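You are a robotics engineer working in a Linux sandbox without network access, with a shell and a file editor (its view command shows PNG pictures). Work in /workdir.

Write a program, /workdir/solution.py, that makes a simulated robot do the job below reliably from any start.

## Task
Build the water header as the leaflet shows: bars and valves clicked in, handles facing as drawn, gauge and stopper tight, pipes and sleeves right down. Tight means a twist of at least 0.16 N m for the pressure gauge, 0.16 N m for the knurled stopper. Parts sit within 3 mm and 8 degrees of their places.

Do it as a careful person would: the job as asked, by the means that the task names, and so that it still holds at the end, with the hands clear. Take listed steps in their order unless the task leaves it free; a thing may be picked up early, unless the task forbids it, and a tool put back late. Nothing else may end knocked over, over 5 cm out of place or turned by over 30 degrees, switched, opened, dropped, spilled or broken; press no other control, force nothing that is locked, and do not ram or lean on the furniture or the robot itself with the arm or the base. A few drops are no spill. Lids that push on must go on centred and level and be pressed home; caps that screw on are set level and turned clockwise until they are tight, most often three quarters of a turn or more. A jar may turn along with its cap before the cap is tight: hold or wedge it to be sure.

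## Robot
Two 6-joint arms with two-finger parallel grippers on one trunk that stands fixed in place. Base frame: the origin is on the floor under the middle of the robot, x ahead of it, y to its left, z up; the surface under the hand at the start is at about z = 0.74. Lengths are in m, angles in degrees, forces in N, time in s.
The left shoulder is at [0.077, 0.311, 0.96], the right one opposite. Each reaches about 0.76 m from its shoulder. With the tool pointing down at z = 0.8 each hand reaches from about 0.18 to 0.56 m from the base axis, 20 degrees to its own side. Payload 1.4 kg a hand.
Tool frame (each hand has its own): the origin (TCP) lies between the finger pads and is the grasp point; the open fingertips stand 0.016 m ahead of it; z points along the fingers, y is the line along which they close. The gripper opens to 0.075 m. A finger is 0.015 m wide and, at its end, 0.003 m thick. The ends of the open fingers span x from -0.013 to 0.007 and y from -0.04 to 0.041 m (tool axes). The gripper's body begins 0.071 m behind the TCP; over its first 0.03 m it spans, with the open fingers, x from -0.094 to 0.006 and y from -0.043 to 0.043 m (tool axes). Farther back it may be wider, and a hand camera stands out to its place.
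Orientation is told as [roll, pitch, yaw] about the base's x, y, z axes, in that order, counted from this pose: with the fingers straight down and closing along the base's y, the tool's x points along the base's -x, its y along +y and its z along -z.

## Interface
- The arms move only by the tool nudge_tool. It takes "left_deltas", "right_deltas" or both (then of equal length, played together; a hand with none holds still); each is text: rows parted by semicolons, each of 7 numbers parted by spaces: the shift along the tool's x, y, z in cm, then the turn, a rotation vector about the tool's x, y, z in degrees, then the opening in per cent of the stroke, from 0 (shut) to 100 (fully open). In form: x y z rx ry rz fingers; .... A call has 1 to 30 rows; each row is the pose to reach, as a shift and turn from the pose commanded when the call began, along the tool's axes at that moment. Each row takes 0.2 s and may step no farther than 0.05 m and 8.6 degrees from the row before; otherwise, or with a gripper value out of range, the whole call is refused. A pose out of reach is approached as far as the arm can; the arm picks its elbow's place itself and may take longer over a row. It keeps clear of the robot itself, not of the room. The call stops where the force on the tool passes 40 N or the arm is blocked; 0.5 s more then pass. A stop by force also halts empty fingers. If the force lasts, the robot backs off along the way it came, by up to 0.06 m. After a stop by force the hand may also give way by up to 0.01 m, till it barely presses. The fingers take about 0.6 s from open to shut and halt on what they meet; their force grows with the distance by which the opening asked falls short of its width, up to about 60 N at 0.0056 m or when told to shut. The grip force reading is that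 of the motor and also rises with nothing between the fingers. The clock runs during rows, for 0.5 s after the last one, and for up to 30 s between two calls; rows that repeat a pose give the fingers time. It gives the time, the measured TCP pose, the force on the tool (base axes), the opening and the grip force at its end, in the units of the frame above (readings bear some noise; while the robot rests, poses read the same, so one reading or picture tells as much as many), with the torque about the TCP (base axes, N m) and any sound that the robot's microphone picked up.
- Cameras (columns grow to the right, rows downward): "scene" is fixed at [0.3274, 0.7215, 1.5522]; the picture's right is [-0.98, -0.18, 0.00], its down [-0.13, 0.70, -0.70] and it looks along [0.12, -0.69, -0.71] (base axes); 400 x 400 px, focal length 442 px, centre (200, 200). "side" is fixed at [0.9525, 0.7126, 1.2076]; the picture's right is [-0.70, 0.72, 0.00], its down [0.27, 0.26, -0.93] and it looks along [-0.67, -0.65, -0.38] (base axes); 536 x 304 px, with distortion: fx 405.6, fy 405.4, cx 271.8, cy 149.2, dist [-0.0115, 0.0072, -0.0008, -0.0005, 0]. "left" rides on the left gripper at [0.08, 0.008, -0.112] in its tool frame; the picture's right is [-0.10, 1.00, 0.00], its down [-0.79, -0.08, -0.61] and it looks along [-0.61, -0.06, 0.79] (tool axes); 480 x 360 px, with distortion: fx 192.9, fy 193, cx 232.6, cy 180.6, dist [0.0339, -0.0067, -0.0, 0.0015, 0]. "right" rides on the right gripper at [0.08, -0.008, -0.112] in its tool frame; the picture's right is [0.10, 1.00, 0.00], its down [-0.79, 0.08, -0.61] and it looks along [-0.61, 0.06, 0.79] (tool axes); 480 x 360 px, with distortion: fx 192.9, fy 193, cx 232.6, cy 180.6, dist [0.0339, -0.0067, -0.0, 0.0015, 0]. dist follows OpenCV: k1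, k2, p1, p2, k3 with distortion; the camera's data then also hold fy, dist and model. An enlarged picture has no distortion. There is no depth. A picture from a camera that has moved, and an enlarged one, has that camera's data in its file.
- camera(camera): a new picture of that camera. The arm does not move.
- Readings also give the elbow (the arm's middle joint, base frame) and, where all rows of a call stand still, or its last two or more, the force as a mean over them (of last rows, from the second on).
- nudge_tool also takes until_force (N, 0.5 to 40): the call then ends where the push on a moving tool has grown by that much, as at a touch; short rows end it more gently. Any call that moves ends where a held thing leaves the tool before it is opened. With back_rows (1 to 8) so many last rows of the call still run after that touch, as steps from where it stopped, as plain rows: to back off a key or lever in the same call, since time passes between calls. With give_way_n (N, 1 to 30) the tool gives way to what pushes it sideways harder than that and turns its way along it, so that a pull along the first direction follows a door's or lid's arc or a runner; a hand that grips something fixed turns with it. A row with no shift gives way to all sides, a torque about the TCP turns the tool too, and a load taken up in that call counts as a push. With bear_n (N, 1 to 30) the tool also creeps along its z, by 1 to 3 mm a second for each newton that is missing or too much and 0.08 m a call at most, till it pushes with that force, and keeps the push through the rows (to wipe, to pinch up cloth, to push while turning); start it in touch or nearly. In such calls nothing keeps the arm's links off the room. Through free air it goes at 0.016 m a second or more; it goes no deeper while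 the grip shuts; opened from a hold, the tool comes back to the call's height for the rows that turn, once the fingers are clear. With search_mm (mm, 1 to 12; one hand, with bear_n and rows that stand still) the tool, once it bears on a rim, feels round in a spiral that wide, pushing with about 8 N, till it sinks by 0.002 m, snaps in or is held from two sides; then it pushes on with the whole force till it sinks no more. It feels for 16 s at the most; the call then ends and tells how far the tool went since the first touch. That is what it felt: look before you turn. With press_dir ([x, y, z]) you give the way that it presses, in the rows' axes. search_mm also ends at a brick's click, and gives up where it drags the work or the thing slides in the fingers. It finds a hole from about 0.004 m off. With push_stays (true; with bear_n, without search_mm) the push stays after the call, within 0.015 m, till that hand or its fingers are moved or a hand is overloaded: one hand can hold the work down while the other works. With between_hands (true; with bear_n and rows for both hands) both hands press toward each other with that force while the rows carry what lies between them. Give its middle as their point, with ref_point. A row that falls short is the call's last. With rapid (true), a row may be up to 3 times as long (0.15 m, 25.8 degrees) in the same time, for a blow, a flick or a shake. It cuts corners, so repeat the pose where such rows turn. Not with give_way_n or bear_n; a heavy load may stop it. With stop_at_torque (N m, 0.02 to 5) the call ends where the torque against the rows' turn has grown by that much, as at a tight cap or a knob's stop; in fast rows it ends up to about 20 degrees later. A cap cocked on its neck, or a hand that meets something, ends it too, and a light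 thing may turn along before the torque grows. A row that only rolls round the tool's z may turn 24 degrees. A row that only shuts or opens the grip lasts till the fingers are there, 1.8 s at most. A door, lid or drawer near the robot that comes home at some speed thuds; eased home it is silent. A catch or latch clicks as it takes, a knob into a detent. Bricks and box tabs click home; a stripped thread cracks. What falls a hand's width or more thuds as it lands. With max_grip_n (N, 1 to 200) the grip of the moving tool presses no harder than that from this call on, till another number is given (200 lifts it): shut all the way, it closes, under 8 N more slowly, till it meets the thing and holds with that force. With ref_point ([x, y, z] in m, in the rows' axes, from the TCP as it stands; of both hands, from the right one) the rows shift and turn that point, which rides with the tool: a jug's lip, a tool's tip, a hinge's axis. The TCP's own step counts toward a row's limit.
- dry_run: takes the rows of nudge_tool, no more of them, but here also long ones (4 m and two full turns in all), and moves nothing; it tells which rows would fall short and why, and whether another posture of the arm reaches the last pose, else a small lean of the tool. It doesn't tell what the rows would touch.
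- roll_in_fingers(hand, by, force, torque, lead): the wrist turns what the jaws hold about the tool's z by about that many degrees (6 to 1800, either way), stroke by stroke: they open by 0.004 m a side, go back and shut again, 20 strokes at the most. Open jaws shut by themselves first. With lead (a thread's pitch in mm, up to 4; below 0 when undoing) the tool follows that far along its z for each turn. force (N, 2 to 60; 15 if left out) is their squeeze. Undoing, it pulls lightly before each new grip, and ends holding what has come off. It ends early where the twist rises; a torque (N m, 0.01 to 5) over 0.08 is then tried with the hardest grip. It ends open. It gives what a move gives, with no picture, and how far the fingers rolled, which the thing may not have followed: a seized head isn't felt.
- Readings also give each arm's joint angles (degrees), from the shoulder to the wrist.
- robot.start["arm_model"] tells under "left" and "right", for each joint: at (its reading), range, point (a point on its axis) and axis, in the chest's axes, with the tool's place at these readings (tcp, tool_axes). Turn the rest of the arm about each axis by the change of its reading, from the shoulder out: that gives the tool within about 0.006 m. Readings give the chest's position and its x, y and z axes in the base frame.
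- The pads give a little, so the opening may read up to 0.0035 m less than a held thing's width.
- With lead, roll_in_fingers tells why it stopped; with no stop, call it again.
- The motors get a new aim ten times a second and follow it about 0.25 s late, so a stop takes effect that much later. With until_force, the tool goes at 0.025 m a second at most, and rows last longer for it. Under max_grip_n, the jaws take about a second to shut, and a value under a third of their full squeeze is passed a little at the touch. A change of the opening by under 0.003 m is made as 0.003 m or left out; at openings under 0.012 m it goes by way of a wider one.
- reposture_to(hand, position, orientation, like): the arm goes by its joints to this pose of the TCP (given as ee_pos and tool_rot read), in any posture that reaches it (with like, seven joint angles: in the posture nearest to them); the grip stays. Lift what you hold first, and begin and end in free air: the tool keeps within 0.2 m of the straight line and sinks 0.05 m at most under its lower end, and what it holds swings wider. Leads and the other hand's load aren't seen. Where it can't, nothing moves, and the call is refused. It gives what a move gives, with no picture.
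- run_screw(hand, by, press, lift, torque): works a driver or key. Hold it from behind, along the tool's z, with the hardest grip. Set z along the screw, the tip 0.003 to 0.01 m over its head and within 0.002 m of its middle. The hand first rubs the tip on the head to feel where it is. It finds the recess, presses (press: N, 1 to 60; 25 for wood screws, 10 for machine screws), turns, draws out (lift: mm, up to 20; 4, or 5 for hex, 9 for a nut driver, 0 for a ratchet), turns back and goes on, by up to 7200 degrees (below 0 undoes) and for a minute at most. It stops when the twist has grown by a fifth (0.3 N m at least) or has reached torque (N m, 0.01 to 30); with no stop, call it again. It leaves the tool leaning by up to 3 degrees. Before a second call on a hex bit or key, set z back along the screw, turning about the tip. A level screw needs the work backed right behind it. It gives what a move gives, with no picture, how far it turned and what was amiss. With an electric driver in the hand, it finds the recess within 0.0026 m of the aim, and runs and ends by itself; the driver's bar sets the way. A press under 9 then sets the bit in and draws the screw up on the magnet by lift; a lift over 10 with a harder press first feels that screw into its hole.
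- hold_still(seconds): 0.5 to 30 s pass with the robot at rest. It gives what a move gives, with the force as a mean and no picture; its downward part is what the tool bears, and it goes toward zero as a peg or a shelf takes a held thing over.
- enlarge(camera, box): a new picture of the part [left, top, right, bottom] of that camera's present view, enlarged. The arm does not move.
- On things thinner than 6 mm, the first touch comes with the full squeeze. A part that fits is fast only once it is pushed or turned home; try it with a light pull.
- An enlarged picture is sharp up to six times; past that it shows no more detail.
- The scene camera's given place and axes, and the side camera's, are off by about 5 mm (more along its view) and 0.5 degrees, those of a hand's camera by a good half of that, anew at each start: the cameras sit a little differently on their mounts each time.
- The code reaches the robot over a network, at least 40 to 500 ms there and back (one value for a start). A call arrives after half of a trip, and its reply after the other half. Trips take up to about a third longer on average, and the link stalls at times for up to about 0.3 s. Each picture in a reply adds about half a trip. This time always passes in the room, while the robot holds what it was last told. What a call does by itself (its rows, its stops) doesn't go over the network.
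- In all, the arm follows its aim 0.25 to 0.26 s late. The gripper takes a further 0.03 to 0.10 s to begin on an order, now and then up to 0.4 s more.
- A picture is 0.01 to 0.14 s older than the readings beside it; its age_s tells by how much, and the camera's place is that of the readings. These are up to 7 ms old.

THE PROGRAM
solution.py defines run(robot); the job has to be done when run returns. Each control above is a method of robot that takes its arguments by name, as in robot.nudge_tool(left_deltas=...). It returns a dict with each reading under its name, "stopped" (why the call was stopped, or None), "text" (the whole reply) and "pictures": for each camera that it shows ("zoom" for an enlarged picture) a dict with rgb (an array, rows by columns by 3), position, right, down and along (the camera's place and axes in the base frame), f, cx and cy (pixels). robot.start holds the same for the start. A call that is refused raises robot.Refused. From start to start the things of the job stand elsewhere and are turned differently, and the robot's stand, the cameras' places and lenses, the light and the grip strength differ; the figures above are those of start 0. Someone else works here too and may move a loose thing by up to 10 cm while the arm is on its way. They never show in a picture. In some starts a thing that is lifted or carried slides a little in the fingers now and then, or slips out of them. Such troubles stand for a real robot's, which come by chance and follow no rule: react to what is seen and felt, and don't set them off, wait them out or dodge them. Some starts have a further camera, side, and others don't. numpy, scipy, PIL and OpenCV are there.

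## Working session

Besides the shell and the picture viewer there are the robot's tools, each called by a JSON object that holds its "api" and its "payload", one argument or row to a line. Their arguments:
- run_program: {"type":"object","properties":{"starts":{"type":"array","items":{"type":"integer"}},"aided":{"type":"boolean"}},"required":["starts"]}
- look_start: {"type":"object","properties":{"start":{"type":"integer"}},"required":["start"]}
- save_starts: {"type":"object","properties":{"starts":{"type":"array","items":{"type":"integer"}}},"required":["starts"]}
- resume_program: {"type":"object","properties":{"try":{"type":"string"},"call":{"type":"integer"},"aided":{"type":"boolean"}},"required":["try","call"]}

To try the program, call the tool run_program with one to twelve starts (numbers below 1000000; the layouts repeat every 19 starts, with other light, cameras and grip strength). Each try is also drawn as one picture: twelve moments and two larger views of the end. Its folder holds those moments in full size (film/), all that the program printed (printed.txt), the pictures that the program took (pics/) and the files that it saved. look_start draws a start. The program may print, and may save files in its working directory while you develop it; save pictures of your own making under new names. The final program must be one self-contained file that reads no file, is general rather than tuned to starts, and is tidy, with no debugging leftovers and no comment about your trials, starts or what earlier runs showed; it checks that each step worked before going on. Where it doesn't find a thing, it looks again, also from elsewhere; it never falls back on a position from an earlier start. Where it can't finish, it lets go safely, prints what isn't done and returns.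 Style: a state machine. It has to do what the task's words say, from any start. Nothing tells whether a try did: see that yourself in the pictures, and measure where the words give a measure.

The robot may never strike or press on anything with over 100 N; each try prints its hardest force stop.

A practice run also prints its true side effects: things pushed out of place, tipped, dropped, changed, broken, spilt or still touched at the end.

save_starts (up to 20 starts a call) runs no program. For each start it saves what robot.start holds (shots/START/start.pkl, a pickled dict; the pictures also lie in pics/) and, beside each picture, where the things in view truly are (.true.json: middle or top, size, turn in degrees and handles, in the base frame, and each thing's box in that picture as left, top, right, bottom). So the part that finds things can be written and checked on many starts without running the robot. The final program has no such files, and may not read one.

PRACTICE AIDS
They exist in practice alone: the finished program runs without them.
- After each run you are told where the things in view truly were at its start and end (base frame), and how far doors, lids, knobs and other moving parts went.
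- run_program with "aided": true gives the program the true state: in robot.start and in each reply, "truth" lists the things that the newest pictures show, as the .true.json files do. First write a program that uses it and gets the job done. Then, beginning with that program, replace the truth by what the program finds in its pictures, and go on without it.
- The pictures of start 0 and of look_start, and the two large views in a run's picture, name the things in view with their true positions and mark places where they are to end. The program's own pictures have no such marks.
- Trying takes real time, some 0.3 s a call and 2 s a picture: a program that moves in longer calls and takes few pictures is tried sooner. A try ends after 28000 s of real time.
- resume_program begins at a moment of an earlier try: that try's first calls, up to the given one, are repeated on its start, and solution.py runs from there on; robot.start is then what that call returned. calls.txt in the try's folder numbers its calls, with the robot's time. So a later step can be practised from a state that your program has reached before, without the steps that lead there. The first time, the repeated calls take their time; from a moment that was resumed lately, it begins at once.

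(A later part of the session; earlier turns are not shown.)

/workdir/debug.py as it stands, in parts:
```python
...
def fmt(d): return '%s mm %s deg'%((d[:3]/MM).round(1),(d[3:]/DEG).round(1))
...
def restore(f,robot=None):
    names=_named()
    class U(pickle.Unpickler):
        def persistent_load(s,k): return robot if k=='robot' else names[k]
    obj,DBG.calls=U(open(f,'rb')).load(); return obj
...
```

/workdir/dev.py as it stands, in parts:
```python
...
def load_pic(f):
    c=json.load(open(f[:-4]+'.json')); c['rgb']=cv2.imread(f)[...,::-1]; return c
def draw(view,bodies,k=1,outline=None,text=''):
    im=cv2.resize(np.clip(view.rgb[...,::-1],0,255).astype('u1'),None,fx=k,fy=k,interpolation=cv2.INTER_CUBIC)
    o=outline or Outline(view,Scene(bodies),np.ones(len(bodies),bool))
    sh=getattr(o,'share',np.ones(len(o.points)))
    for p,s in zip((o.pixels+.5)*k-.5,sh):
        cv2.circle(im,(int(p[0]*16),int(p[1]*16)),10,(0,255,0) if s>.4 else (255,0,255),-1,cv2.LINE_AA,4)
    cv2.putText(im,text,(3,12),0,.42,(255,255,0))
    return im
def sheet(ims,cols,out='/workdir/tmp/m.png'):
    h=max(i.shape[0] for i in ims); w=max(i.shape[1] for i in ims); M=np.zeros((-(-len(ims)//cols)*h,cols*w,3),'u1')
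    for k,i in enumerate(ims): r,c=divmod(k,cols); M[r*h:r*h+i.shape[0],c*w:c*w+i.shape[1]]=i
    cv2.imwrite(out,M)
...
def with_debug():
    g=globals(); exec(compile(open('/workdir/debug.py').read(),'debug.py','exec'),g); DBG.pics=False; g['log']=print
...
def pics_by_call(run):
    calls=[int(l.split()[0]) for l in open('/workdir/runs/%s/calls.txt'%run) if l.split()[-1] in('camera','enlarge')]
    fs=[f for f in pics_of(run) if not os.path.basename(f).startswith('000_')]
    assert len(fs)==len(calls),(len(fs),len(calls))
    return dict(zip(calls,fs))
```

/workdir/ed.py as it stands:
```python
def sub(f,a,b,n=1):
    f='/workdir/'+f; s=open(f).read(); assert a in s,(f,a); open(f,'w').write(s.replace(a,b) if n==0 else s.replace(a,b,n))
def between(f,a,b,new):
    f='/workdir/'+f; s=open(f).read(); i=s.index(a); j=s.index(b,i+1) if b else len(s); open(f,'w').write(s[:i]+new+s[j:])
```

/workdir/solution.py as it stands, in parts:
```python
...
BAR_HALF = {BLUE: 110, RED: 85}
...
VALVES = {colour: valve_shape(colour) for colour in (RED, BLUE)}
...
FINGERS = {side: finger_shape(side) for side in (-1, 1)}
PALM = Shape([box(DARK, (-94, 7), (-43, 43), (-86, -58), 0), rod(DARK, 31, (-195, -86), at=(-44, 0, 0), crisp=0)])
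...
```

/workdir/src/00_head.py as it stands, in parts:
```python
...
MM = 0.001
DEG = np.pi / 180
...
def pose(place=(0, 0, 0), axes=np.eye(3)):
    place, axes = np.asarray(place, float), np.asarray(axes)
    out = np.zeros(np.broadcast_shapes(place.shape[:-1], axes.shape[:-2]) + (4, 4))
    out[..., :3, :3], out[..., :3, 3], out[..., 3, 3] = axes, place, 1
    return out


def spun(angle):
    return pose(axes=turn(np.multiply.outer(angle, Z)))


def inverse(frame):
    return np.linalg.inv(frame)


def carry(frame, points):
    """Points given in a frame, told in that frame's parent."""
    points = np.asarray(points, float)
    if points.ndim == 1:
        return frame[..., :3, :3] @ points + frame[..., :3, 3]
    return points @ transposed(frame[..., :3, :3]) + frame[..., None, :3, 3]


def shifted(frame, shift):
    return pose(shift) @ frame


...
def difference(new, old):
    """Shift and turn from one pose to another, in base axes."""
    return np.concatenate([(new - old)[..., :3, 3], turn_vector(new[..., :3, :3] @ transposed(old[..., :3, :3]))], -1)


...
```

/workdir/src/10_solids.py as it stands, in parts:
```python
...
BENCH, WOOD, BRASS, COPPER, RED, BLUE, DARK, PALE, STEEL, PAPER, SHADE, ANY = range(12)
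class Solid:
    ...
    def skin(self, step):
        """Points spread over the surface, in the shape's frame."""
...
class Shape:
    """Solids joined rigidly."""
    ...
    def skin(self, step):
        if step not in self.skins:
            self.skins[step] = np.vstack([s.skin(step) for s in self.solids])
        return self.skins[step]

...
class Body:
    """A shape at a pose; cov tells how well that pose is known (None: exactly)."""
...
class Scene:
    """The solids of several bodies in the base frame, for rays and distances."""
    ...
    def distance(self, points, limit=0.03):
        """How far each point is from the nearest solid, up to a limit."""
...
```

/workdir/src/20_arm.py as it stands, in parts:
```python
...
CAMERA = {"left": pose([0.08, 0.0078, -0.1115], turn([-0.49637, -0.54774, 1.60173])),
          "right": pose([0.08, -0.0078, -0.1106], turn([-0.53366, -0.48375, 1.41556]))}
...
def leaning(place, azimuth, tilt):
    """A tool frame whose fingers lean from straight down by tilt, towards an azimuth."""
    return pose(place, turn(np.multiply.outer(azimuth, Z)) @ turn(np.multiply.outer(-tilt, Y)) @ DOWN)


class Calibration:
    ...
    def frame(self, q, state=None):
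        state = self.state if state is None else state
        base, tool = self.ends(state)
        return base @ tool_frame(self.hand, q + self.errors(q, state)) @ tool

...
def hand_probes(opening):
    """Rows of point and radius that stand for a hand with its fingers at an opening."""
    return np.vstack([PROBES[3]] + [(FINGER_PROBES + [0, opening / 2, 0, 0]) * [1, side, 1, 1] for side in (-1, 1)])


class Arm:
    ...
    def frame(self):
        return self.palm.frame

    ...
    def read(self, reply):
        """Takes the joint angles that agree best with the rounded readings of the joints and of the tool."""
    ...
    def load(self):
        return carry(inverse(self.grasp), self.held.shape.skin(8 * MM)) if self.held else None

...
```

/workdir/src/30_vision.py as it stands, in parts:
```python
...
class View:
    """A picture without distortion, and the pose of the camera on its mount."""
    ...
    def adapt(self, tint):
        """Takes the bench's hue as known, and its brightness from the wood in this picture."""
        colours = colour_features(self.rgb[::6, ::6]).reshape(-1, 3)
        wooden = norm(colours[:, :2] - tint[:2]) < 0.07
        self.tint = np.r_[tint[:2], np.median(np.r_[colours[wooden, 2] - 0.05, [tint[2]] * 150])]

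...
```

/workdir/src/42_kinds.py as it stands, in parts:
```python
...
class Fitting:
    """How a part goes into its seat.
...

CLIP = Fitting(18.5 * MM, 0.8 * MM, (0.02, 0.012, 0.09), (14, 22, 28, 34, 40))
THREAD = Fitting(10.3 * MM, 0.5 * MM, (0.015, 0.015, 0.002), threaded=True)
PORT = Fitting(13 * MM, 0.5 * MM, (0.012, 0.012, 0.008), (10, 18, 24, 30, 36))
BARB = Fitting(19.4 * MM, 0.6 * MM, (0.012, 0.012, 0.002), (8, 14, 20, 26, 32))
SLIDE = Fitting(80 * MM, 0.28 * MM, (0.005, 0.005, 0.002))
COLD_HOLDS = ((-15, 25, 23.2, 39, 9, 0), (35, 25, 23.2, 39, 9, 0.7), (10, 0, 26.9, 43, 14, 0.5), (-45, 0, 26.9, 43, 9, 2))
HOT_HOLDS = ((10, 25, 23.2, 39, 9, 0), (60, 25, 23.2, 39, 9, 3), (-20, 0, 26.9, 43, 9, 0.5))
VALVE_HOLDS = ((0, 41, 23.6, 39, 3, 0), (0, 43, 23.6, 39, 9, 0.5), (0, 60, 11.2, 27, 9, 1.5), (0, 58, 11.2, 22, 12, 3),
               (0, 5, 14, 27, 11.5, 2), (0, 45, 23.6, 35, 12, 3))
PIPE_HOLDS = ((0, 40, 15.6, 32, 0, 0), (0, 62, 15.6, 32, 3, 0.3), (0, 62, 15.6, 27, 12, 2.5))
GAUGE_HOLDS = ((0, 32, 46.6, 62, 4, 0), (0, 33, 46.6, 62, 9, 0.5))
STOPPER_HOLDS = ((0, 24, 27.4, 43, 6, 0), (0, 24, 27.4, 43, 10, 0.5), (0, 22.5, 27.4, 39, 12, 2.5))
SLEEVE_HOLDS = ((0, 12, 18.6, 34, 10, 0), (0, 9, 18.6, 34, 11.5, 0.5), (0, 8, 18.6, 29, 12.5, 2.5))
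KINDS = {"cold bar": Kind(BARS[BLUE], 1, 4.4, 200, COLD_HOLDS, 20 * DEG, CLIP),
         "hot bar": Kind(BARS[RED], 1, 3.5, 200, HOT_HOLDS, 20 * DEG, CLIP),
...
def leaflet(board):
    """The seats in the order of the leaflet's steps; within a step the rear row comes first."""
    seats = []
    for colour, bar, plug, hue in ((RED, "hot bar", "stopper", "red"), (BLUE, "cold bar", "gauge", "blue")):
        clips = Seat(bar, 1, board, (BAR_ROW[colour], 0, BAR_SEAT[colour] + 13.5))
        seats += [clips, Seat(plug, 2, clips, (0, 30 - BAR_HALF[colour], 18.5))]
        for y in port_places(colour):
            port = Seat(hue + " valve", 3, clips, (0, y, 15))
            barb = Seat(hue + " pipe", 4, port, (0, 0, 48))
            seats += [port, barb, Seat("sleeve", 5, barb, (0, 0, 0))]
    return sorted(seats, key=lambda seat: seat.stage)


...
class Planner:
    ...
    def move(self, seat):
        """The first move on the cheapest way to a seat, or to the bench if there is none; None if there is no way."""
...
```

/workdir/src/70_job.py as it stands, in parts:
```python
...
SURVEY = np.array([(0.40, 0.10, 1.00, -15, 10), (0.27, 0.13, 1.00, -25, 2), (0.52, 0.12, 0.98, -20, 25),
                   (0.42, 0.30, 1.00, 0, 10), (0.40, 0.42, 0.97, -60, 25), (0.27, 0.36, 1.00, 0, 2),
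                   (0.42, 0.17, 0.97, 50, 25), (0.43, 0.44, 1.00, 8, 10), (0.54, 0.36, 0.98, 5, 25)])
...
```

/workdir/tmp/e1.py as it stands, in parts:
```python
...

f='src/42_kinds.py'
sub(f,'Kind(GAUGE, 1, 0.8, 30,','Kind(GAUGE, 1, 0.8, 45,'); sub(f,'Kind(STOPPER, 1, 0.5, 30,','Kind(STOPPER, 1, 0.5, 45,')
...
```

```bash
cd /workdir; cat src/50_chart.py; cat exp/t_mock.py
```

```text
# ---------------------------------------------------------------- charting the bench


class Chart(Cell):
    """Finds the things on the bench in the views of a survey."""

    def __init__(self, robot):
        super().__init__(robot)
        self.board, self.views = None, []

    def learn_tint(self, arm, views):
        """Takes the colour of the bare strip of bench before the robot."""
        strip = np.c_[RNG.uniform([0.22, -0.45], [0.36, 0.5], (900, 2)), np.full(900, BENCH_Z)]
        colours = []
        for view in views:
            pixels = view.project(strip)[0]
            columns, rows = pixels[view.shows(pixels)].astype(int).T
            colours.append(view.rgb[rows, columns])
        arm.tint = np.median(colour_features(np.vstack(colours)), 0)
        for view in views:
            view.adapt(arm.tint)

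    @contextmanager
    def recalling(self, views):
        """Thinks of the arms, for a while, as standing where they stood for some views."""
        now = [(arm, arm.q, arm.width) for arm in self.arms]
        for view in views:
            self.recall(view)
        yield
        for arm, q, arm.width in now:
            arm.take(q)

    def review(self, views, searches=1):
        for view in views:
            with self.recalling([view]):
                self.fit([view], searches)

    def trial(self, view, body):
        """How much edge a view shows of a body if the camera may shift as far as it is in doubt; nothing is kept."""
        arm, frame = view.arm, body.frame
        with self.recalling([view]):
            arm.palm.cov = arm.model.doubt(arm.q)
            Fit([view], self.things + [body] + arm.bodies, [body]).run(2)
        body.frame = frame
        return body.support ** 2 * body.seen

    def find_board(self, views):
        """Finds the board with one view of each arm; it then anchors everything else."""
        region = np.array([[0.35, -0.2], [0.7, 0.2]])
        frames = [frame for view in views for frame in Finder([view]).hunt_flat(BOARD, region)[:2]]
        boards = [Body("board", BOARD, frame, doubt(20, 0.01, 0.01, 4)) for frame in frames]
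        self.board = max(boards, key=lambda board: sum(self.trial(view, board) for view in views))
        self.things.append(self.board)
        with self.recalling(views):
            self.fit(views, 4)
        self.board.cov = None
        self.things.append(Body("rack", RACK, self.board.frame))

    def best(self, finder, name, shape, frames, cov, ground=None):
        """Fits a shape to the edges from each of some frames; gives the body that suits edges and colours best."""
        bodies = [Body(name, shape, frame, cov) for frame in frames]
        for body in bodies:
            views = sorted(finder.views, key=lambda view: -view.sight(body))[:6]
            Fit(views, self.things + [body], [body]).run(2).commit()
            self.rate(body, finder, ground)
        return max(bodies, key=lambda body: body.merit, default=None)

    def rate(self, body, finder, ground):
        """Quality tells how well a body suits the pictures; merit also counts how much of them it accounts for."""
        if body.shape.flat:
            body.merit = body.quality = finder.score(body.frame[None], body.shape.swatches)[0][0] * body.support
        else:
            total, area = finder.cover(body, self.things)
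            fault = ground.fault(body.shape, body.frame) if ground else 0
            body.quality = total / (area + 300) * body.support * max(1 - fault, 0)
            body.merit = body.quality * np.sqrt(area) * (1.15 if body.frame[2, 2] > 0.95 else 1)

    def finder(self, views):
        finder = Finder([view.still() for view in views])
        for body in self.things:
            if body.shape.crisp.any():
                finder.explain(body)
        return finder

    def region(self, low=(-9, -9), high=(9, 9)):
        """A part of the bench, given from the board's middle."""
        return self.board.frame[:2, 3] + np.clip([low, high], *BENCH_SPAN)

    def front_places(self):
        """Points on the strip of bench before the board."""
        return np.array(list(product(self.board.frame[0, 3] - [0.245, 0.2, 0.155], np.arange(-0.24, 0.25, 0.08), [BENCH_Z])))

    def find_furniture(self, views):
        """Finds the leaflet and the trays, which are turned no more than a little."""
        for name, shape, region in (("leaflet", LEAFLET, self.region((0.08, -0.25), (9, 0.25))),
                                    ("tray", FULL_PIPE_TRAY, self.region((-0.22, 0.22), (0.15, 0.48))),
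                                    ("tray", PARTS_TRAY, self.region((-0.22, -0.48), (0.15, -0.22)))):
            finder = self.finder(views)
            body = self.best(finder, name, shape, finder.hunt_flat(shape, region), doubt(8, 0.01, 0.01, 3))
            body.shape = PIPE_TRAY if shape is FULL_PIPE_TRAY else shape
            self.things.append(body)

    def missing(self, names=KINDS):
        """The names of the parts that haven't been found, one for each."""
        found = [body.name for body in self.things]
        return [name for name in names for _ in range(KINDS[name].count - found.count(name))]

    def candidates(self, finder, ground, name, region):
        """The best body of a kind at each likely place, until there are enough good ones."""
        shape, bodies = KINDS[name].shape, []
        for _, seeds in zip(range(10), finder.places(shape, region)):
            bodies.append(self.best(finder, name, shape, finder.hunt(shape, ground, seeds), doubt(2, 2, 5, 5), ground))
            good = [body for body in bodies if body.quality > 0.27]
            if len(good) and len(finder.distinct(shape, np.array([b.frame for b in good]), 9)) >= len(self.missing([name])):
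                break
        return bodies

    @staticmethod
    def settle(body, ground):
        """Stands a nearly upright part right up, and lifts a small one out of the ground."""
        shape = body.shape
        if shape.reversible and body.frame[2, 2] < 0:
            body.frame = body.frame @ KINDS[body.name].twins[-1]
        if body.frame[2, 2] > np.cos((14 if shape.reversible else 6) * DEG) and shape.size < 0.05:
            body.frame = turned(body.frame, turn_vector(turn_onto(body.frame[:3, 2], Z)), body.middle)
            body.cov = doubt(1, 0.7, 0.5, 2)
        gap = ground.gaps(shape, body.frame[None], ground.low)[0][0]
        if -5 * MM < gap < (3 * MM if shape.reversible else 0):
            body.frame = shifted(body.frame, -gap * Z)

    def find_parts(self, views, region):
        """Finds the parts that are missing: the big before the small, and the plain cases first."""
        finder, ground, names, pool = self.finder(views), Ground(self.things), list(KINDS), []
        for group, least in ((names[:2], 0.2), (names[2:4], 0.2), (names[4:], 0.17), (names, 0.13), (names, 0.09)):
            for name in dict.fromkeys(self.missing(group)):
                pool += self.candidates(finder, ground, name, region)
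            while True:
                open_ones = [body for body in pool if body.quality > least and body.name in self.missing(group)]
                if not open_ones:
                    break
                chosen = max(open_ones, key=lambda body: body.merit)
                self.settle(chosen, ground)
                self.things.append(chosen)
                finder.explain(chosen)
                pool.remove(chosen)
                for body in pool:
                    if norm(body.middle - chosen.middle) < body.shape.size + chosen.shape.size:
                        self.rate(body, finder, ground)
"""offline smoke test of the state machine: ideal arms, no vision"""
src=open('/workdir/exp/t_plan.py').read(); exec(src[:src.index('def job(n)')]); with_debug(); os.chdir('/workdir/tmp')
checkpoint=lambda *a:None
class Mock:
    class Refused(Exception): pass
    def __init__(s,start):
        s.q={h:Arm(h,start).q for h in HANDS}; s.cmd={h:tool_frame(h,s.q[h]) for h in HANDS}; s.w={h:.075 for h in HANDS}; s.t=0; s.start=s.reply(); s.strokes=0
    def reply(s,text=''):
        r={'stopped':None,'text':text,'time_s':s.t}
        for h in HANDS:
            q=s.q[h]; T=tool_frame(h,q); side=-1 if h=='left' else 1
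            r[h+'_joint angles']=np.insert(q/DEG*[side,1,1,1,side,side]+[0,0,0,0,90,0],2,0); r[h+'_ee_pos']=T[:3,3]
            r[h+'_tool_rot']=Rotation.from_matrix(T[:3,:3]@DOWN).as_euler('xyz',degrees=True); r[h+'_gripper_width']=s.w[h]; r[h+'_ft_force']=[0,0,0]
            r[h+'_torque']=[0,0,.1+.3*(getattr(s,'strokes',0)%8>5 and J.state is State.FASTEN)]
        return r
    def nudge_tool(s,left_deltas=None,right_deltas=None,**k):
        h='left' if left_deltas else 'right'; rows=np.array([r.split() for r in (left_deltas or right_deltas).split(';')],float); T0=s.cmd[h]; s.t+=.2*len(rows)+.7
        assert np.isfinite(rows).all() and len(rows)<=30
        for r in rows:
            s.cmd[h]=T0@pose(r[:3]/100,turn(r[3:6]*DEG)); a=joint_angles(h,s.cmd[h]); s.q[h]=np.clip(s.q[h],a-DRAG,a+DRAG)
        if rows[-1,6]==0 and s.w[h]>J.move.width and J.state is State.FASTEN: s.strokes+=1
        s.w[h]=rows[-1,6]*.00075 or J.move.width-.0015
        return s.reply('heard: snap' if J.state is State.FASTEN else '')
    def reposture_to(s,hand,**k): s.cmd[hand]=tool_frame(hand,s.q[hand]); return s.reply()
def ffit(s,views,*a,**k):
    for b in s.things: b.support,b.seen=(.8,.2) if RNG.random()>FAIL else (.1,.2)
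    if s.state is State.ENTER and s.seat.depth(s.move.part)>-.004 and s.seat.depth(s.move.part)<.012: s.move.part.frame=s.seat.target(s.move.part,.005)
    if s.state is State.CHECK: s.seat.part.frame=s.seat.target(s.seat.part,s.seat.fitting.depth)
Cell.fit=ffit; Cell.snap=lambda s,a,b=None:None; Cell.zoom=lambda s,a,p:np.vstack(p).mean()
def ffind(s,views,region):
    for b in ALL:
        if b not in s.things: s.things.append(b)
Chart.find_parts=ffind
def fsurvey(s):
    for a in s.arms: s.park(a)
    return State.CHOOSE
Job.on_survey=fsurvey
FAIL=float(os.environ.get('FAIL',0)); out=[]; log=lambda *a:out.append(' '.join(map(str,a)))
for n in map(int,sys.argv[1:]):
    c=scene(n); m=Mock(c.robot.start); J=Job(m); J.things=c.things; J.board=c.board; J.seats=leaflet(c.board); J.state=State.CHOOSE; ALL=list(J.things); t0=time.time(); out.clear()
    for b in J.things[7:]: b.cov=doubt(1,1,1,1); b.quality=.5
    try:
        while J.state is not State.DONE: J.step()
    except Exception: print(traceback.format_exc(),'\n'.join(out[-5:]))
    open('mock%d.txt'%n,'w').write('\n'.join(out))
    print(n,'done',sum(s.done for s in J.seats),'setbacks',J.setbacks,'sim %.0f real %.0f'%(m.t,time.time()-t0),flush=True)
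```

```bash
cd /workdir; python - <<'E'
from ed import *
between('src/42_kinds.py','CLIP = Fitting','KINDS = ','''CLIP = Fitting(18.5 * MM, 0.8 * MM, (0.02, 0.012, 0.09), (14, 22, 28, 34, 40))
THREAD = Fitting(10 * MM, 0.5 * MM, (0.015, 0.015, 0.002), threaded=True)
PORT = Fitting(12.8 * MM, 0.5 * MM, (0.012, 0.012, 0.008), (10, 18, 24, 30, 36))
BARB = Fitting(19.8 * MM, 0.6 * MM, (0.012, 0.012, 0.002), (8, 14, 20, 26, 32))
SLIDE = Fitting(79.7 * MM, 0.28 * MM, (0.005, 0.005, 0.002))
COLD_HOLDS = ((-15, 25, 24.1, 40, 9, 0), (35, 25, 24.1, 40, 9, 0.7), (10, 0, 28, 44, 14, 0.5), (-45, 0, 28, 44, 9, 2))
HOT_HOLDS = ((10, 25, 24.1, 40, 9, 0), (60, 25, 24.1, 40, 9, 3), (-20, 0, 28, 44, 9, 0.5))
VALVE_HOLDS = ((0, 41, 23.8, 39, 3, 0), (0, 43, 23.8, 39, 9, 0.5), (0, 60, 11.2, 27, 9, 1.5), (0, 58, 11.2, 22, 12, 3),
               (0, 5, 15.8, 29, 11.5, 2), (0, 45, 23.8, 35, 12, 3))
PIPE_HOLDS = ((0, 40, 15.8, 32, 0, 0), (0, 62, 15.8, 32, 3, 0.3), (0, 62, 15.8, 27, 12, 2.5))
GAUGE_HOLDS = ((0, 32, 47.1, 62, 4, 0), (0, 33, 47.1, 62, 9, 0.5))
STOPPER_HOLDS = ((0, 24, 29.2, 45, 6, 0), (0, 24, 29.2, 45, 10, 0.5), (0, 22.5, 29.2, 41, 12, 2.5))
SLEEVE_HOLDS = ((0, 12, 19.1, 34, 10, 0), (0, 9, 19.1, 34, 11.5, 0.5), (0, 8, 19.1, 30, 12.5, 2.5))
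''')
sub('src/42_kinds.py','(0, 30 - BAR_HALF[colour], 18.5)','(0, 30 - BAR_HALF[colour], 18)')
sub('src/42_kinds.py','(0, 0, 48)','(0, 0, 47.4)')
E
python - <<'E'
exec(open('/workdir/dev.py').read())
sh=VALVES[RED]; handle=Scene([Body('',Shape(sh.solids[-2:]),pose())])
for z,depth in ((41,3),(43,9),(45,9),(44,6),(45,12)):
  for az in (0,15,30,45):
    out=[]
    for t in range(10,61,5):
        F=shifted(spun(az*DEG)@leaning(0*Z,0.,t*DEG)@pose([4*MM-depth*MM/4,0,-depth*MM]),[0,0,z*MM])
        r=[]
        for gap in (.0248,.032):
            P=np.vstack([FINGERS[s].skin(2*MM)+[0,s*gap/2,0] for s in(-1,1)])
            r.append(handle.distance(carry(F,P)).min()/MM)
        out.append('%4.1f/%4.1f'%tuple(r))
    print(z,depth,'az',az,' '.join(out))
E
```

```text
41 3 az 0  8.5/ 9.7  8.5/ 9.2  8.5/ 8.8  8.4/ 8.4  7.7/ 7.7  7.4/ 7.4  6.7/ 6.7  6.3/ 6.3  5.5/ 5.5  5.1/ 5.1  4.0/ 4.1
41 3 az 15  6.0/ 5.2  5.9/ 5.1  5.4/ 5.1  5.1/ 5.0  4.8/ 4.8  4.7/ 4.4  4.3/ 4.3  3.9/ 3.5  3.5/ 3.5  3.0/ 3.0  2.3/ 2.3
41 3 az 30  3.1/ 1.6  3.0/ 1.5  3.0/ 1.7  2.9/ 1.6  2.7/ 1.6  2.8/ 1.5  2.2/ 1.3  1.9/ 1.3  1.6/ 1.2  1.6/ 0.9  0.9/ 0.8
41 3 az 45 -0.2/-0.7  0.3/-0.7  0.7/-0.5  1.2/-0.6  0.9/-0.4  1.2/-0.6  0.8/-0.3  0.9/-0.8  0.6/-0.4  0.4/-1.0  0.0/-0.8
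43 9 az 0  8.9/11.2  8.8/10.9  8.7/10.3  8.6/ 9.9  8.5/ 9.6  8.5/ 9.0  8.4/ 8.4  8.2/ 8.2  7.5/ 7.5  7.0/ 7.1  6.3/ 6.3
43 9 az 15  7.0/ 6.9  7.0/ 6.8  7.1/ 6.5  6.9/ 6.6  6.8/ 6.3  6.8/ 6.0  6.1/ 6.1  6.1/ 5.3  5.6/ 5.3  5.2/ 4.8  4.7/ 4.7
43 9 az 30  4.5/ 3.3  4.7/ 3.6  4.8/ 3.4  4.8/ 3.6  5.0/ 3.6  4.4/ 3.4  4.6/ 3.7  4.3/ 3.2  4.0/ 3.3  3.9/ 3.0  3.2/ 2.7
43 9 az 45  1.8/ 1.0  1.9/ 1.1  2.2/ 1.3  2.6/ 1.5  3.0/ 1.4  3.1/ 1.7  3.0/ 1.4  3.2/ 1.6  2.6/ 1.6  2.8/ 1.3  2.4/ 1.6
45 9 az 0  9.5/11.4  9.4/11.2  9.2/11.0  9.1/10.5  9.0/10.3  8.9/ 9.9  8.9/ 9.4  9.2/ 9.3  8.5/ 8.5  8.2/ 8.2  7.5/ 7.5
45 9 az 15  7.8/ 7.1  7.7/ 7.3  7.8/ 7.0  7.6/ 7.2  7.6/ 7.0  7.6/ 6.8  7.0/ 6.9  7.2/ 6.3  6.6/ 6.4  6.4/ 5.9  6.0/ 5.7
45 9 az 30  5.1/ 3.7  5.4/ 4.0  5.4/ 4.0  5.4/ 4.3  5.6/ 4.3  5.2/ 4.3  5.5/ 4.6  5.2/ 4.1  5.1/ 4.4  5.0/ 4.1  4.5/ 3.9
45 9 az 45  3.1/ 1.4  3.1/ 1.6  3.3/ 1.8  3.5/ 2.1  3.8/ 2.1  3.9/ 2.5  3.8/ 2.3  4.1/ 2.5  3.6/ 2.7  3.8/ 2.3  3.6/ 2.7
44 6 az 0  8.5/10.8  8.4/10.3  8.4/10.0  8.4/ 9.9  8.4/ 9.3  8.5/ 8.9  8.4/ 8.5  8.0/ 8.0  7.5/ 7.5  7.0/ 7.0  6.4/ 6.4
44 6 az 15  6.5/ 6.4  6.7/ 6.2  6.9/ 6.3  6.8/ 6.3  6.9/ 6.0  6.2/ 6.2  6.4/ 5.5  5.8/ 5.7  5.7/ 5.1  5.2/ 5.1  4.8/ 4.5
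44 6 az 30  3.8/ 2.8  4.2/ 3.2  4.4/ 3.1  4.6/ 3.5  4.3/ 3.2  4.5/ 3.5  4.3/ 3.1  4.1/ 3.3  4.1/ 3.1  3.6/ 3.0  3.6/ 2.8
44 6 az 45  0.7/ 0.5  1.2/ 0.6  1.8/ 1.0  2.4/ 0.9  2.9/ 1.3  2.7/ 1.2  3.1/ 1.4  2.6/ 1.5  2.8/ 1.3  2.5/ 1.7  2.4/ 1.3
45 12 az 0 11.1/12.1 10.8/11.9 10.6/11.3 10.4/10.9 10.2/10.7 10.0/10.5  9.8/ 9.8  9.7/ 9.7  9.1/ 9.1  8.7/ 8.7  8.0/ 8.0
45 12 az 15  8.6/ 7.9  8.6/ 7.7  8.5/ 7.8  8.2/ 7.9  8.3/ 7.4  8.0/ 7.5  7.6/ 7.4  7.7/ 6.8  7.1/ 7.0  6.9/ 6.4  6.6/ 6.2
45 12 az 30  6.0/ 4.5  6.2/ 4.7  6.0/ 4.7  6.2/ 5.1  6.0/ 4.7  6.0/ 5.0  6.2/ 5.0  5.7/ 4.7  5.7/ 5.0  5.6/ 4.7  5.0/ 4.5
45 12 az 45  4.0/ 3.7  4.4/ 3.3  4.2/ 2.8  4.4/ 2.5  4.7/ 2.9  4.3/ 3.0  4.6/ 2.9  4.6/ 3.2  4.2/ 3.2  4.5/ 3.0  4.2/ 3.3
```

```bash
cd /workdir; ./TR 043_start40 955 966 | cut -c1-125; ./TR 043_start40 1092 1101 | cut -c1-125; python - <<'E'
exec(open('/workdir/dev.py').read()); with_debug()
import importlib.machinery
tr=importlib.machinery.SourceFileLoader('tr','/workdir/TR').load_module().load('043_start40')
for ck,n in(('0967_ENTER',963),('1008_ENTER',1004),('1103_ENTER',1099)):
    j=restore('/workdir/runs/043_start40/ck/%s.pkl'%ck); a=j.move.arm
    q=[r for r in tr if r['n']<=n][-1]['q1']
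    for F in (a.model.frame(q),j.move.start@j.move.grip):
      P=hand_probes(.034); W=carry(F,P[:,:3])
      for b in j.things:
        d=Scene([b]).distance(W)-P[:,3]
        if d.min()<.009 and b is not j.move.part: print(n,b.name,'%.1f'%(d.min()/MM),P[d.argmin()]/MM,end=' | ')
      print()
E
```

```text
955 r follo pk                               |mv -7.87  7.10 23.22 -24.59 56.47 74.39 |lag -0.3  1.0  0.7 -1.6  0.9  0.7 righ
958 r follo pk                               |mv  0.33  8.58 -5.70 -4.99  0.95  0.19 |lag  0.5  1.4 -0.7 -0.2  0.8  0.8 right
960 r tap   pk  0.9  3.8 -0.3 -0.3 -0.2  0.9 |mv  0.90  0.73     . -1.60  0.07 -0.01 |lag -0.4  0.3 -0.3  1.3 -0.2  0.1 right
961 r tap   pk    .    . -0.3  3.2  2.1 -0.1 |mv  0.04 -0.06  0.03  0.01  0.38 -0.02 |lag -0.1  0.1 -0.3  1.3 -0.1    . right
962 r tap   pk    .    . -0.3  3.5  1.9 -0.1 |mv -0.10  0.06 -0.09  0.09  0.19 -0.05 |lag  0.1    . -0.2  1.2    .    . right
963 r tap   pk    .    . -0.3  3.7  1.7 -0.1 |mv  0.06 -0.01  0.01     .  0.13  0.07 |lag -0.1    . -0.3  1.3 -0.1 -0.1 right
966 r follo pk                               |mv -0.03 -11.12 -0.67 11.20     . -0.07 |lag    . -1.1 -1.3  1.5 -0.2    . righ
1094 r follo pk                               |mv  0.88  7.15 -3.23 -4.39  0.42  0.57 |lag  0.6  1.6 -0.9 -1.7  0.8  1.0 righ
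1096 r tap   pk    .  4.6 -0.4  2.8 -4.0  1.9 |mv -0.03  0.10 -0.20  0.11 -0.28  0.22 |lag    .  0.3 -0.1  0.2 -0.7    . righ
1097 r tap   pk    .  4.7 -0.1  3.2 -3.8  1.8 |mv -0.04  0.23 -0.69  0.99 -0.04  0.10 |lag    .  0.1  0.5 -0.5 -0.7  0.1 righ
1098 r tap   pk    .  4.7  0.2  3.1 -3.7    . |mv     .  0.06 -0.12  0.18  0.01     . |lag    .  0.3  0.3  0.4 -0.7    . righ
1099 r tap   pk    .  4.7  0.2  3.3 -3.7    . |mv  0.02  0.02 -0.06  0.09     .  0.01 |lag    .  0.3  0.2  0.5 -0.7    . righ
963 bench -6.0 [ -44.0    0.0 -105.0   36.0] | 963 trunk -6.0 [ -44.0    0.0 -105.0   36.0] | 963 board -6.0 [ -44.0    0.0 -105.0   36.0] | 963 rack -6.0 [ -44.0    0.0 -105.0   36.0] | 963 hot bar -6.0 [ -44.0    0.0 -105.0   36.0] | 963 cold bar -6.0 [ -44.0    0.0 -105.0   36.0] | 963 gauge -6.0 [ -44.0    0.0 -105.0   36.0] | 963 red valve -6.0 [ -44.0    0.0 -105.0   36.0] | 963 blue valve -6.0 [ -44.0    0.0 -105.0   36.0] | 963 blue valve -6.0 [ -44.0    0.0 -105.0   36.0] | 963 stopper -6.0 [ -44.0    0.0 -105.0   36.0] | 963 red valve -6.0 [ -44.0    0.0 -105.0   36.0] | 963 leaflet -6.0 [ -44.0    0.0 -105.0   36.0] | 963 tray -6.0 [ -44.0    0.0 -105.0   36.0] | 963 tray -6.0 [ -44.0    0.0 -105.0   36.0] | 963 red pipe -6.0 [ -44.0    0.0 -105.0   36.0] | 963 blue pipe -6.0 [ -44.0    0.0 -105.0   36.0] | 963 red pipe -6.0 [ -44.0    0.0 -105.0   36.0] | 963 blue pipe -6.0 [ -44.0    0.0 -105.0   36.0] | 963 blue pipe -6.0 [ -44.0    0.0 -105.0   36.0] | 963 blue valve -6.0 [ -44.0    0.0 -105.0   36.0] | 963 sleeve -6.0 [ -44.0    0.0 -105.0   36.0] | 963 sleeve -6.0 [ -44.0    0.0 -105.0   36.0] | 963 sleeve -6.0 [ -44.0    0.0 -105.0   36.0] | 963 sleeve -6.0 [ -44.0    0.0 -105.0   36.0] | 
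963 bench -6.0 [ -44.0    0.0 -105.0   36.0] | 963 trunk -6.0 [ -44.0    0.0 -105.0   36.0] | 963 board -6.0 [ -44.0    0.0 -105.0   36.0] | 963 rack -6.0 [ -44.0    0.0 -105.0   36.0] | 963 hot bar -6.0 [ -44.0    0.0 -105.0   36.0] | 963 cold bar -6.0 [ -44.0    0.0 -105.0   36.0] | 963 gauge -6.0 [ -44.0    0.0 -105.0   36.0] | 963 red valve -6.0 [ -44.0    0.0 -105.0   36.0] | 963 blue valve -6.0 [ -44.0    0.0 -105.0   36.0] | 963 blue valve -6.0 [ -44.0    0.0 -105.0   36.0] | 963 stopper -6.0 [ -44.0    0.0 -105.0   36.0] | 963 red valve -6.0 [ -44.0    0.0 -105.0   36.0] | 963 leaflet -6.0 [ -44.0    0.0 -105.0   36.0] | 963 tray -6.0 [ -44.0    0.0 -105.0   36.0] | 963 tray -6.0 [ -44.0    0.0 -105.0   36.0] | 963 red pipe -6.0 [ -44.0    0.0 -105.0   36.0] | 963 blue pipe -6.0 [ -44.0    0.0 -105.0   36.0] | 963 red pipe -6.0 [ -44.0    0.0 -105.0   36.0] | 963 blue pipe -6.0 [ -44.0    0.0 -105.0   36.0] | 963 blue pipe -6.0 [ -44.0    0.0 -105.0   36.0] | 963 blue valve -6.0 [ -44.0    0.0 -105.0   36.0] | 963 sleeve -6.0 [ -44.0    0.0 -105.0   36.0] | 963 sleeve -6.0 [ -44.0    0.0 -105.0   36.0] | 963 sleeve -6.0 [ -44.0    0.0 -105.0   36.0] | 963 sleeve -6.0 [ -44.0    0.0 -105.0   36.0] | 
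1004 bench -6.0 [ -44.0    0.0 -105.0   36.0] | 1004 trunk -6.0 [ -44.0    0.0 -105.0   36.0] | 1004 board -6.0 [ -44.0    0.0 -105.0   36.0] | 1004 rack -6.0 [ -44.0    0.0 -105.0   36.0] | 1004 hot bar -6.0 [ -44.0    0.0 -105.0   36.0] | 1004 cold bar -6.0 [ -44.0    0.0 -105.0   36.0] | 1004 gauge -6.0 [ -44.0    0.0 -105.0   36.0] | 1004 red valve -6.0 [ -44.0    0.0 -105.0   36.0] | 1004 blue valve -6.0 [ -44.0    0.0 -105.0   36.0] | 1004 blue valve -6.0 [ -44.0    0.0 -105.0   36.0] | 1004 stopper -6.0 [ -44.0    0.0 -105.0   36.0] | 1004 red valve -6.0 [ -44.0    0.0 -105.0   36.0] | 1004 leaflet -6.0 [ -44.0    0.0 -105.0   36.0] | 1004 tray -6.0 [ -44.0    0.0 -105.0   36.0] | 1004 tray -6.0 [ -44.0    0.0 -105.0   36.0] | 1004 red pipe -6.0 [ -44.0    0.0 -105.0   36.0] | 1004 blue pipe -6.0 [ -44.0    0.0 -105.0   36.0] | 1004 red pipe -6.0 [ -44.0    0.0 -105.0   36.0] | 1004 blue pipe -6.0 [ -44.0    0.0 -105.0   36.0] | 1004 blue pipe -6.0 [ -44.0    0.0 -105.0   36.0] | 1004 blue valve -6.0 [ -44.0    0.0 -105.0   36.0] | 1004 sleeve -6.0 [ -44.0    0.0 -105.0   36.0] | 1004 sleeve -6.0 [ -44.0    0.0 -105.0   36.0] | 1004 sleeve -6.0 [ -44.0    0.0 -105.0   36.0] | 1004 sleeve -6.0 [ -44.0    0.0 -105.0   36.0] | 
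1004 bench -6.0 [ -44.0    0.0 -105.0   36.0] | 1004 trunk -6.0 [ -44.0    0.0 -105.0   36.0] | 1004 board -6.0 [ -44.0    0.0 -105.0   36.0] | 1004 rack -6.0 [ -44.0    0.0 -105.0   36.0] | 1004 hot bar -6.0 [ -44.0    0.0 -105.0   36.0] | 1004 cold bar -6.0 [ -44.0    0.0 -105.0   36.0] | 1004 gauge -6.0 [ -44.0    0.0 -105.0   36.0] | 1004 red valve -6.0 [ -44.0    0.0 -105.0   36.0] | 1004 blue valve -6.0 [ -44.0    0.0 -105.0   36.0] | 1004 blue valve -6.0 [ -44.0    0.0 -105.0   36.0] | 1004 stopper -6.0 [ -44.0    0.0 -105.0   36.0] | 1004 red valve -6.0 [ -44.0    0.0 -105.0   36.0] | 1004 leaflet -6.0 [ -44.0    0.0 -105.0   36.0] | 1004 tray -6.0 [ -44.0    0.0 -105.0   36.0] | 1004 tray -6.0 [ -44.0    0.0 -105.0   36.0] | 1004 red pipe -6.0 [ -44.0    0.0 -105.0   36.0] | 1004 blue pipe -6.0 [ -44.0    0.0 -105.0   36.0] | 1004 red pipe -6.0 [ -44.0    0.0 -105.0   36.0] | 1004 blue pipe -6.0 [ -44.0    0.0 -105.0   36.0] | 1004 blue pipe -6.0 [ -44.0    0.0 -105.0   36.0] | 1004 blue valve -6.0 [ -44.0    0.0 -105.0   36.0] | 1004 sleeve -6.0 [ -44.0    0.0 -105.0   36.0] | 1004 sleeve -6.0 [ -44.0    0.0 -105.0   36.0] | 1004 sleeve -6.0 [ -44.0    0.0 -105.0   36.0] | 1004 sleeve -6.0 [ -44.0    0.0 -105.0   36.0] | 
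1099 bench -6.0 [ -44.0    0.0 -105.0   36.0] | 1099 trunk -6.0 [ -44.0    0.0 -105.0   36.0] | 1099 board -6.0 [ -44.0    0.0 -105.0   36.0] | 1099 rack -6.0 [ -44.0    0.0 -105.0   36.0] | 1099 hot bar -6.0 [ -44.0    0.0 -105.0   36.0] | 1099 cold bar -6.0 [ -44.0    0.0 -105.0   36.0] | 1099 gauge -6.0 [ -44.0    0.0 -105.0   36.0] | 1099 red valve -6.0 [ -44.0    0.0 -105.0   36.0] | 1099 blue valve -6.0 [ -44.0    0.0 -105.0   36.0] | 1099 blue valve -6.0 [ -44.0    0.0 -105.0   36.0] | 1099 stopper -6.0 [ -44.0    0.0 -105.0   36.0] | 1099 red valve -6.0 [ -44.0    0.0 -105.0   36.0] | 1099 leaflet -6.0 [ -44.0    0.0 -105.0   36.0] | 1099 tray -6.0 [ -44.0    0.0 -105.0   36.0] | 1099 tray -6.0 [ -44.0    0.0 -105.0   36.0] | 1099 red pipe -6.0 [ -44.0    0.0 -105.0   36.0] | 1099 blue pipe -6.0 [ -44.0    0.0 -105.0   36.0] | 1099 red pipe -6.0 [ -44.0    0.0 -105.0   36.0] | 1099 blue pipe -6.0 [ -44.0    0.0 -105.0   36.0] | 1099 blue pipe -6.0 [ -44.0    0.0 -105.0   36.0] | 1099 blue valve -6.0 [ -44.0    0.0 -105.0   36.0] | 1099 sleeve -6.0 [ -44.0    0.0 -105.0   36.0] | 1099 sleeve -6.0 [ -44.0    0.0 -105.0   36.0] | 1099 sleeve -6.0 [ -44.0    0.0 -105.0   36.0] | 1099 sleeve -6.0 [ -44.0    0.0 -105.0   36.0] | 
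1099 bench -6.0 [ -44.0    0.0 -105.0   36.0] | 1099 trunk -6.0 [ -44.0    0.0 -105.0   36.0] | 1099 board -6.0 [ -44.0    0.0 -105.0   36.0] | 1099 rack -6.0 [ -44.0    0.0 -105.0   36.0] | 1099 hot bar -6.0 [ -44.0    0.0 -105.0   36.0] | 1099 cold bar -6.0 [ -44.0    0.0 -105.0   36.0] | 1099 gauge -6.0 [ -44.0    0.0 -105.0   36.0] | 1099 red valve -6.0 [ -44.0    0.0 -105.0   36.0] | 1099 blue valve -6.0 [ -44.0    0.0 -105.0   36.0] | 1099 blue valve -6.0 [ -44.0    0.0 -105.0   36.0] | 1099 stopper -6.0 [ -44.0    0.0 -105.0   36.0] | 1099 red valve -6.0 [ -44.0    0.0 -105.0   36.0] | 1099 leaflet -6.0 [ -44.0    0.0 -105.0   36.0] | 1099 tray -6.0 [ -44.0    0.0 -105.0   36.0] | 1099 tray -6.0 [ -44.0    0.0 -105.0   36.0] | 1099 red pipe -6.0 [ -44.0    0.0 -105.0   36.0] | 1099 blue pipe -6.0 [ -44.0    0.0 -105.0   36.0] | 1099 red pipe -6.0 [ -44.0    0.0 -105.0   36.0] | 1099 blue pipe -6.0 [ -44.0    0.0 -105.0   36.0] | 1099 blue pipe -6.0 [ -44.0    0.0 -105.0   36.0] | 1099 blue valve -6.0 [ -44.0    0.0 -105.0   36.0] | 1099 sleeve -6.0 [ -44.0    0.0 -105.0   36.0] | 1099 sleeve -6.0 [ -44.0    0.0 -105.0   36.0] | 1099 sleeve -6.0 [ -44.0    0.0 -105.0   36.0] | 1099 sleeve -6.0 [ -44.0    0.0 -105.0   36.0] | 
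```

```bash
cd /workdir; python - <<'E'
exec(open('/workdir/dev.py').read()); with_debug()
import importlib.machinery
tr=importlib.machinery.SourceFileLoader('tr','/workdir/TR').load_module().load('043_start40')
for ck,n in(('0967_ENTER',963),('1008_ENTER',1004),('1103_ENTER',1099)):
    j=restore('/workdir/runs/043_start40/ck/%s.pkl'%ck); a=j.move.arm
    q=[r for r in tr if r['n']<=n][-1]['q1']
    for F in (a.model.frame(q),j.move.start@j.move.grip):
      P=hand_probes(.034); W=carry(F,P[:,:3]); out=[]
      for b in j.things:
        d=Scene([b]).distance(W,.1)-P[:,3]
        if d.min()<.012 and b is not j.move.part: out.append('%s %.1f %s'%(b.name,d.min()/MM,(P[d.argmin()]/MM).round()))
      print(n,out[:4])
E
./M 2 1.5 runs/043_start40/fit/0957_0.jpg runs/043_start40/fit/0959_0.jpg runs/043_start40/fit/1095_0.jpg runs/043_start40/fit/1103_0.jpg
```

```text
963 ['tray 9.3 [ 5.0 20.0 16.0  0.0]']
963 ['tray 3.3 [  5.0 -20.0  16.0   0.0]']
1004 ['tray 9.1 [  5.0 -20.0  16.0   0.0]']
1004 ['tray 3.4 [  5.0 -20.0  16.0   0.0]']
1099 ['tray 8.2 [  5.0 -20.0  16.0   0.0]']
1099 ['tray 4.0 [  5.0 -20.0  16.0   0.0]']
```

View /workdir/tmp/m.png

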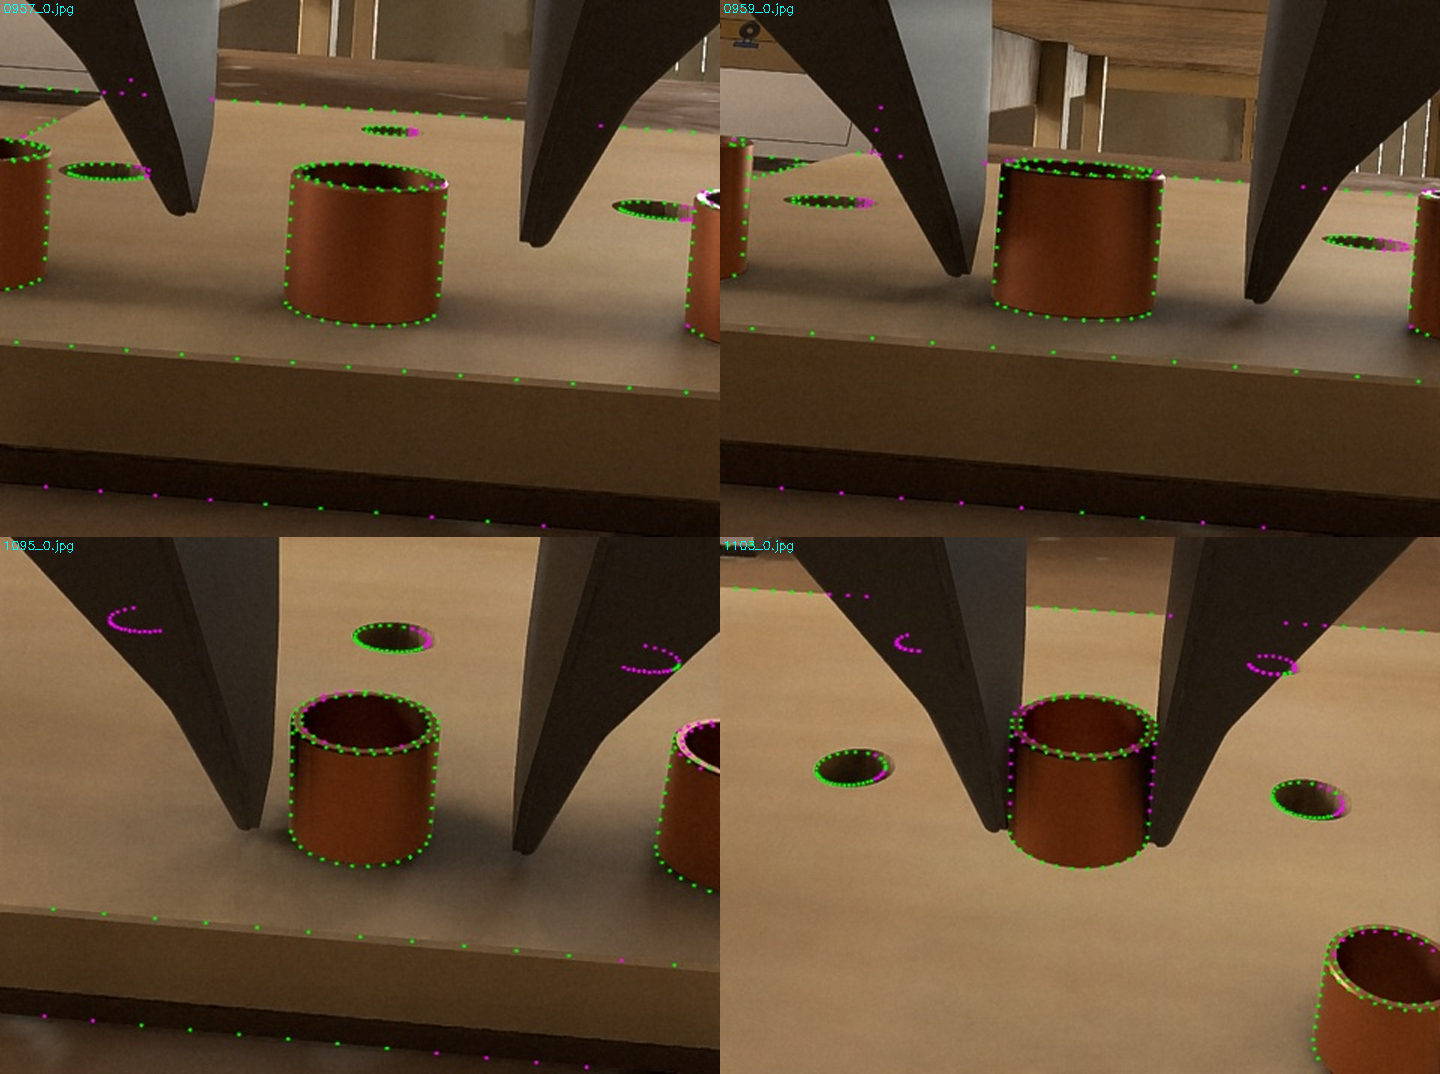

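```bash
cd /workdir; cat > exp/t_mount.py <<'E'
exec(open('/workdir/dev.py').read()); with_debug()
ims=[]
for run in sys.argv[1:]:
    j=restore(sorted(glob.glob('/workdir/runs/%s/ck/*SURVEY.pkl'%run))[0]); P=pics_by_call(run)
    zs=[n for n in P if 'zoom' in P[n]][:4]
    for a,ns in zip(j.arms,(zs[:2],zs[2:])):
        print(run,a.hand,fmt(difference(inverse(CAMERA[a.hand])@a.camera,pose())))
        if run.endswith('40'):
          for n,w in zip(ns,(.035,.075)):
            p=load_pic(P[n]); p['rgb']=np.ascontiguousarray(p['rgb']); v=View(p); v.frame=a.camera; v.mount=a.palm; v.adapt(a.tint)
            B=[Body("finger", FINGERS[side], pose(side * w / 2 * Y)) for side in (-1, 1)]+[Body('palm',PALM,pose())]
            ims.append(np.ascontiguousarray(draw(v,B,1.5)[::-1,::-1]))
sheet(ims,2)
E
python exp/t_mount.py 043_start40 043_start41 043_start43 043_start93 && echo ok
```

```text
043_start40 left [ 0.5 -0.6  3.1] mm [-0.  -0.   0.1] deg
043_start40 right [-0.1 -2.9  6.1] mm [ 0.1  0.  -0. ] deg
043_start41 left [1.8 2.9 6.9] mm [-0.2 -0.  -0. ] deg
043_start41 right [ 1.7 -0.2  5.2] mm [-0.3 -0.1 -0.1] deg
043_start43 left [-0.3  0.1  8.6] mm [-0.1  0.  -0. ] deg
043_start43 right [ 2.7  0.6 -0.5] mm [-0.1  0.1 -0.1] deg
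043_start93 left [-0.4 -3.6 -1.7] mm [-0.1  0.1  0.1] deg
043_start93 right [-0.9 -3.5  1.8] mm [-0.1 -0.  -0.1] deg
ok
```

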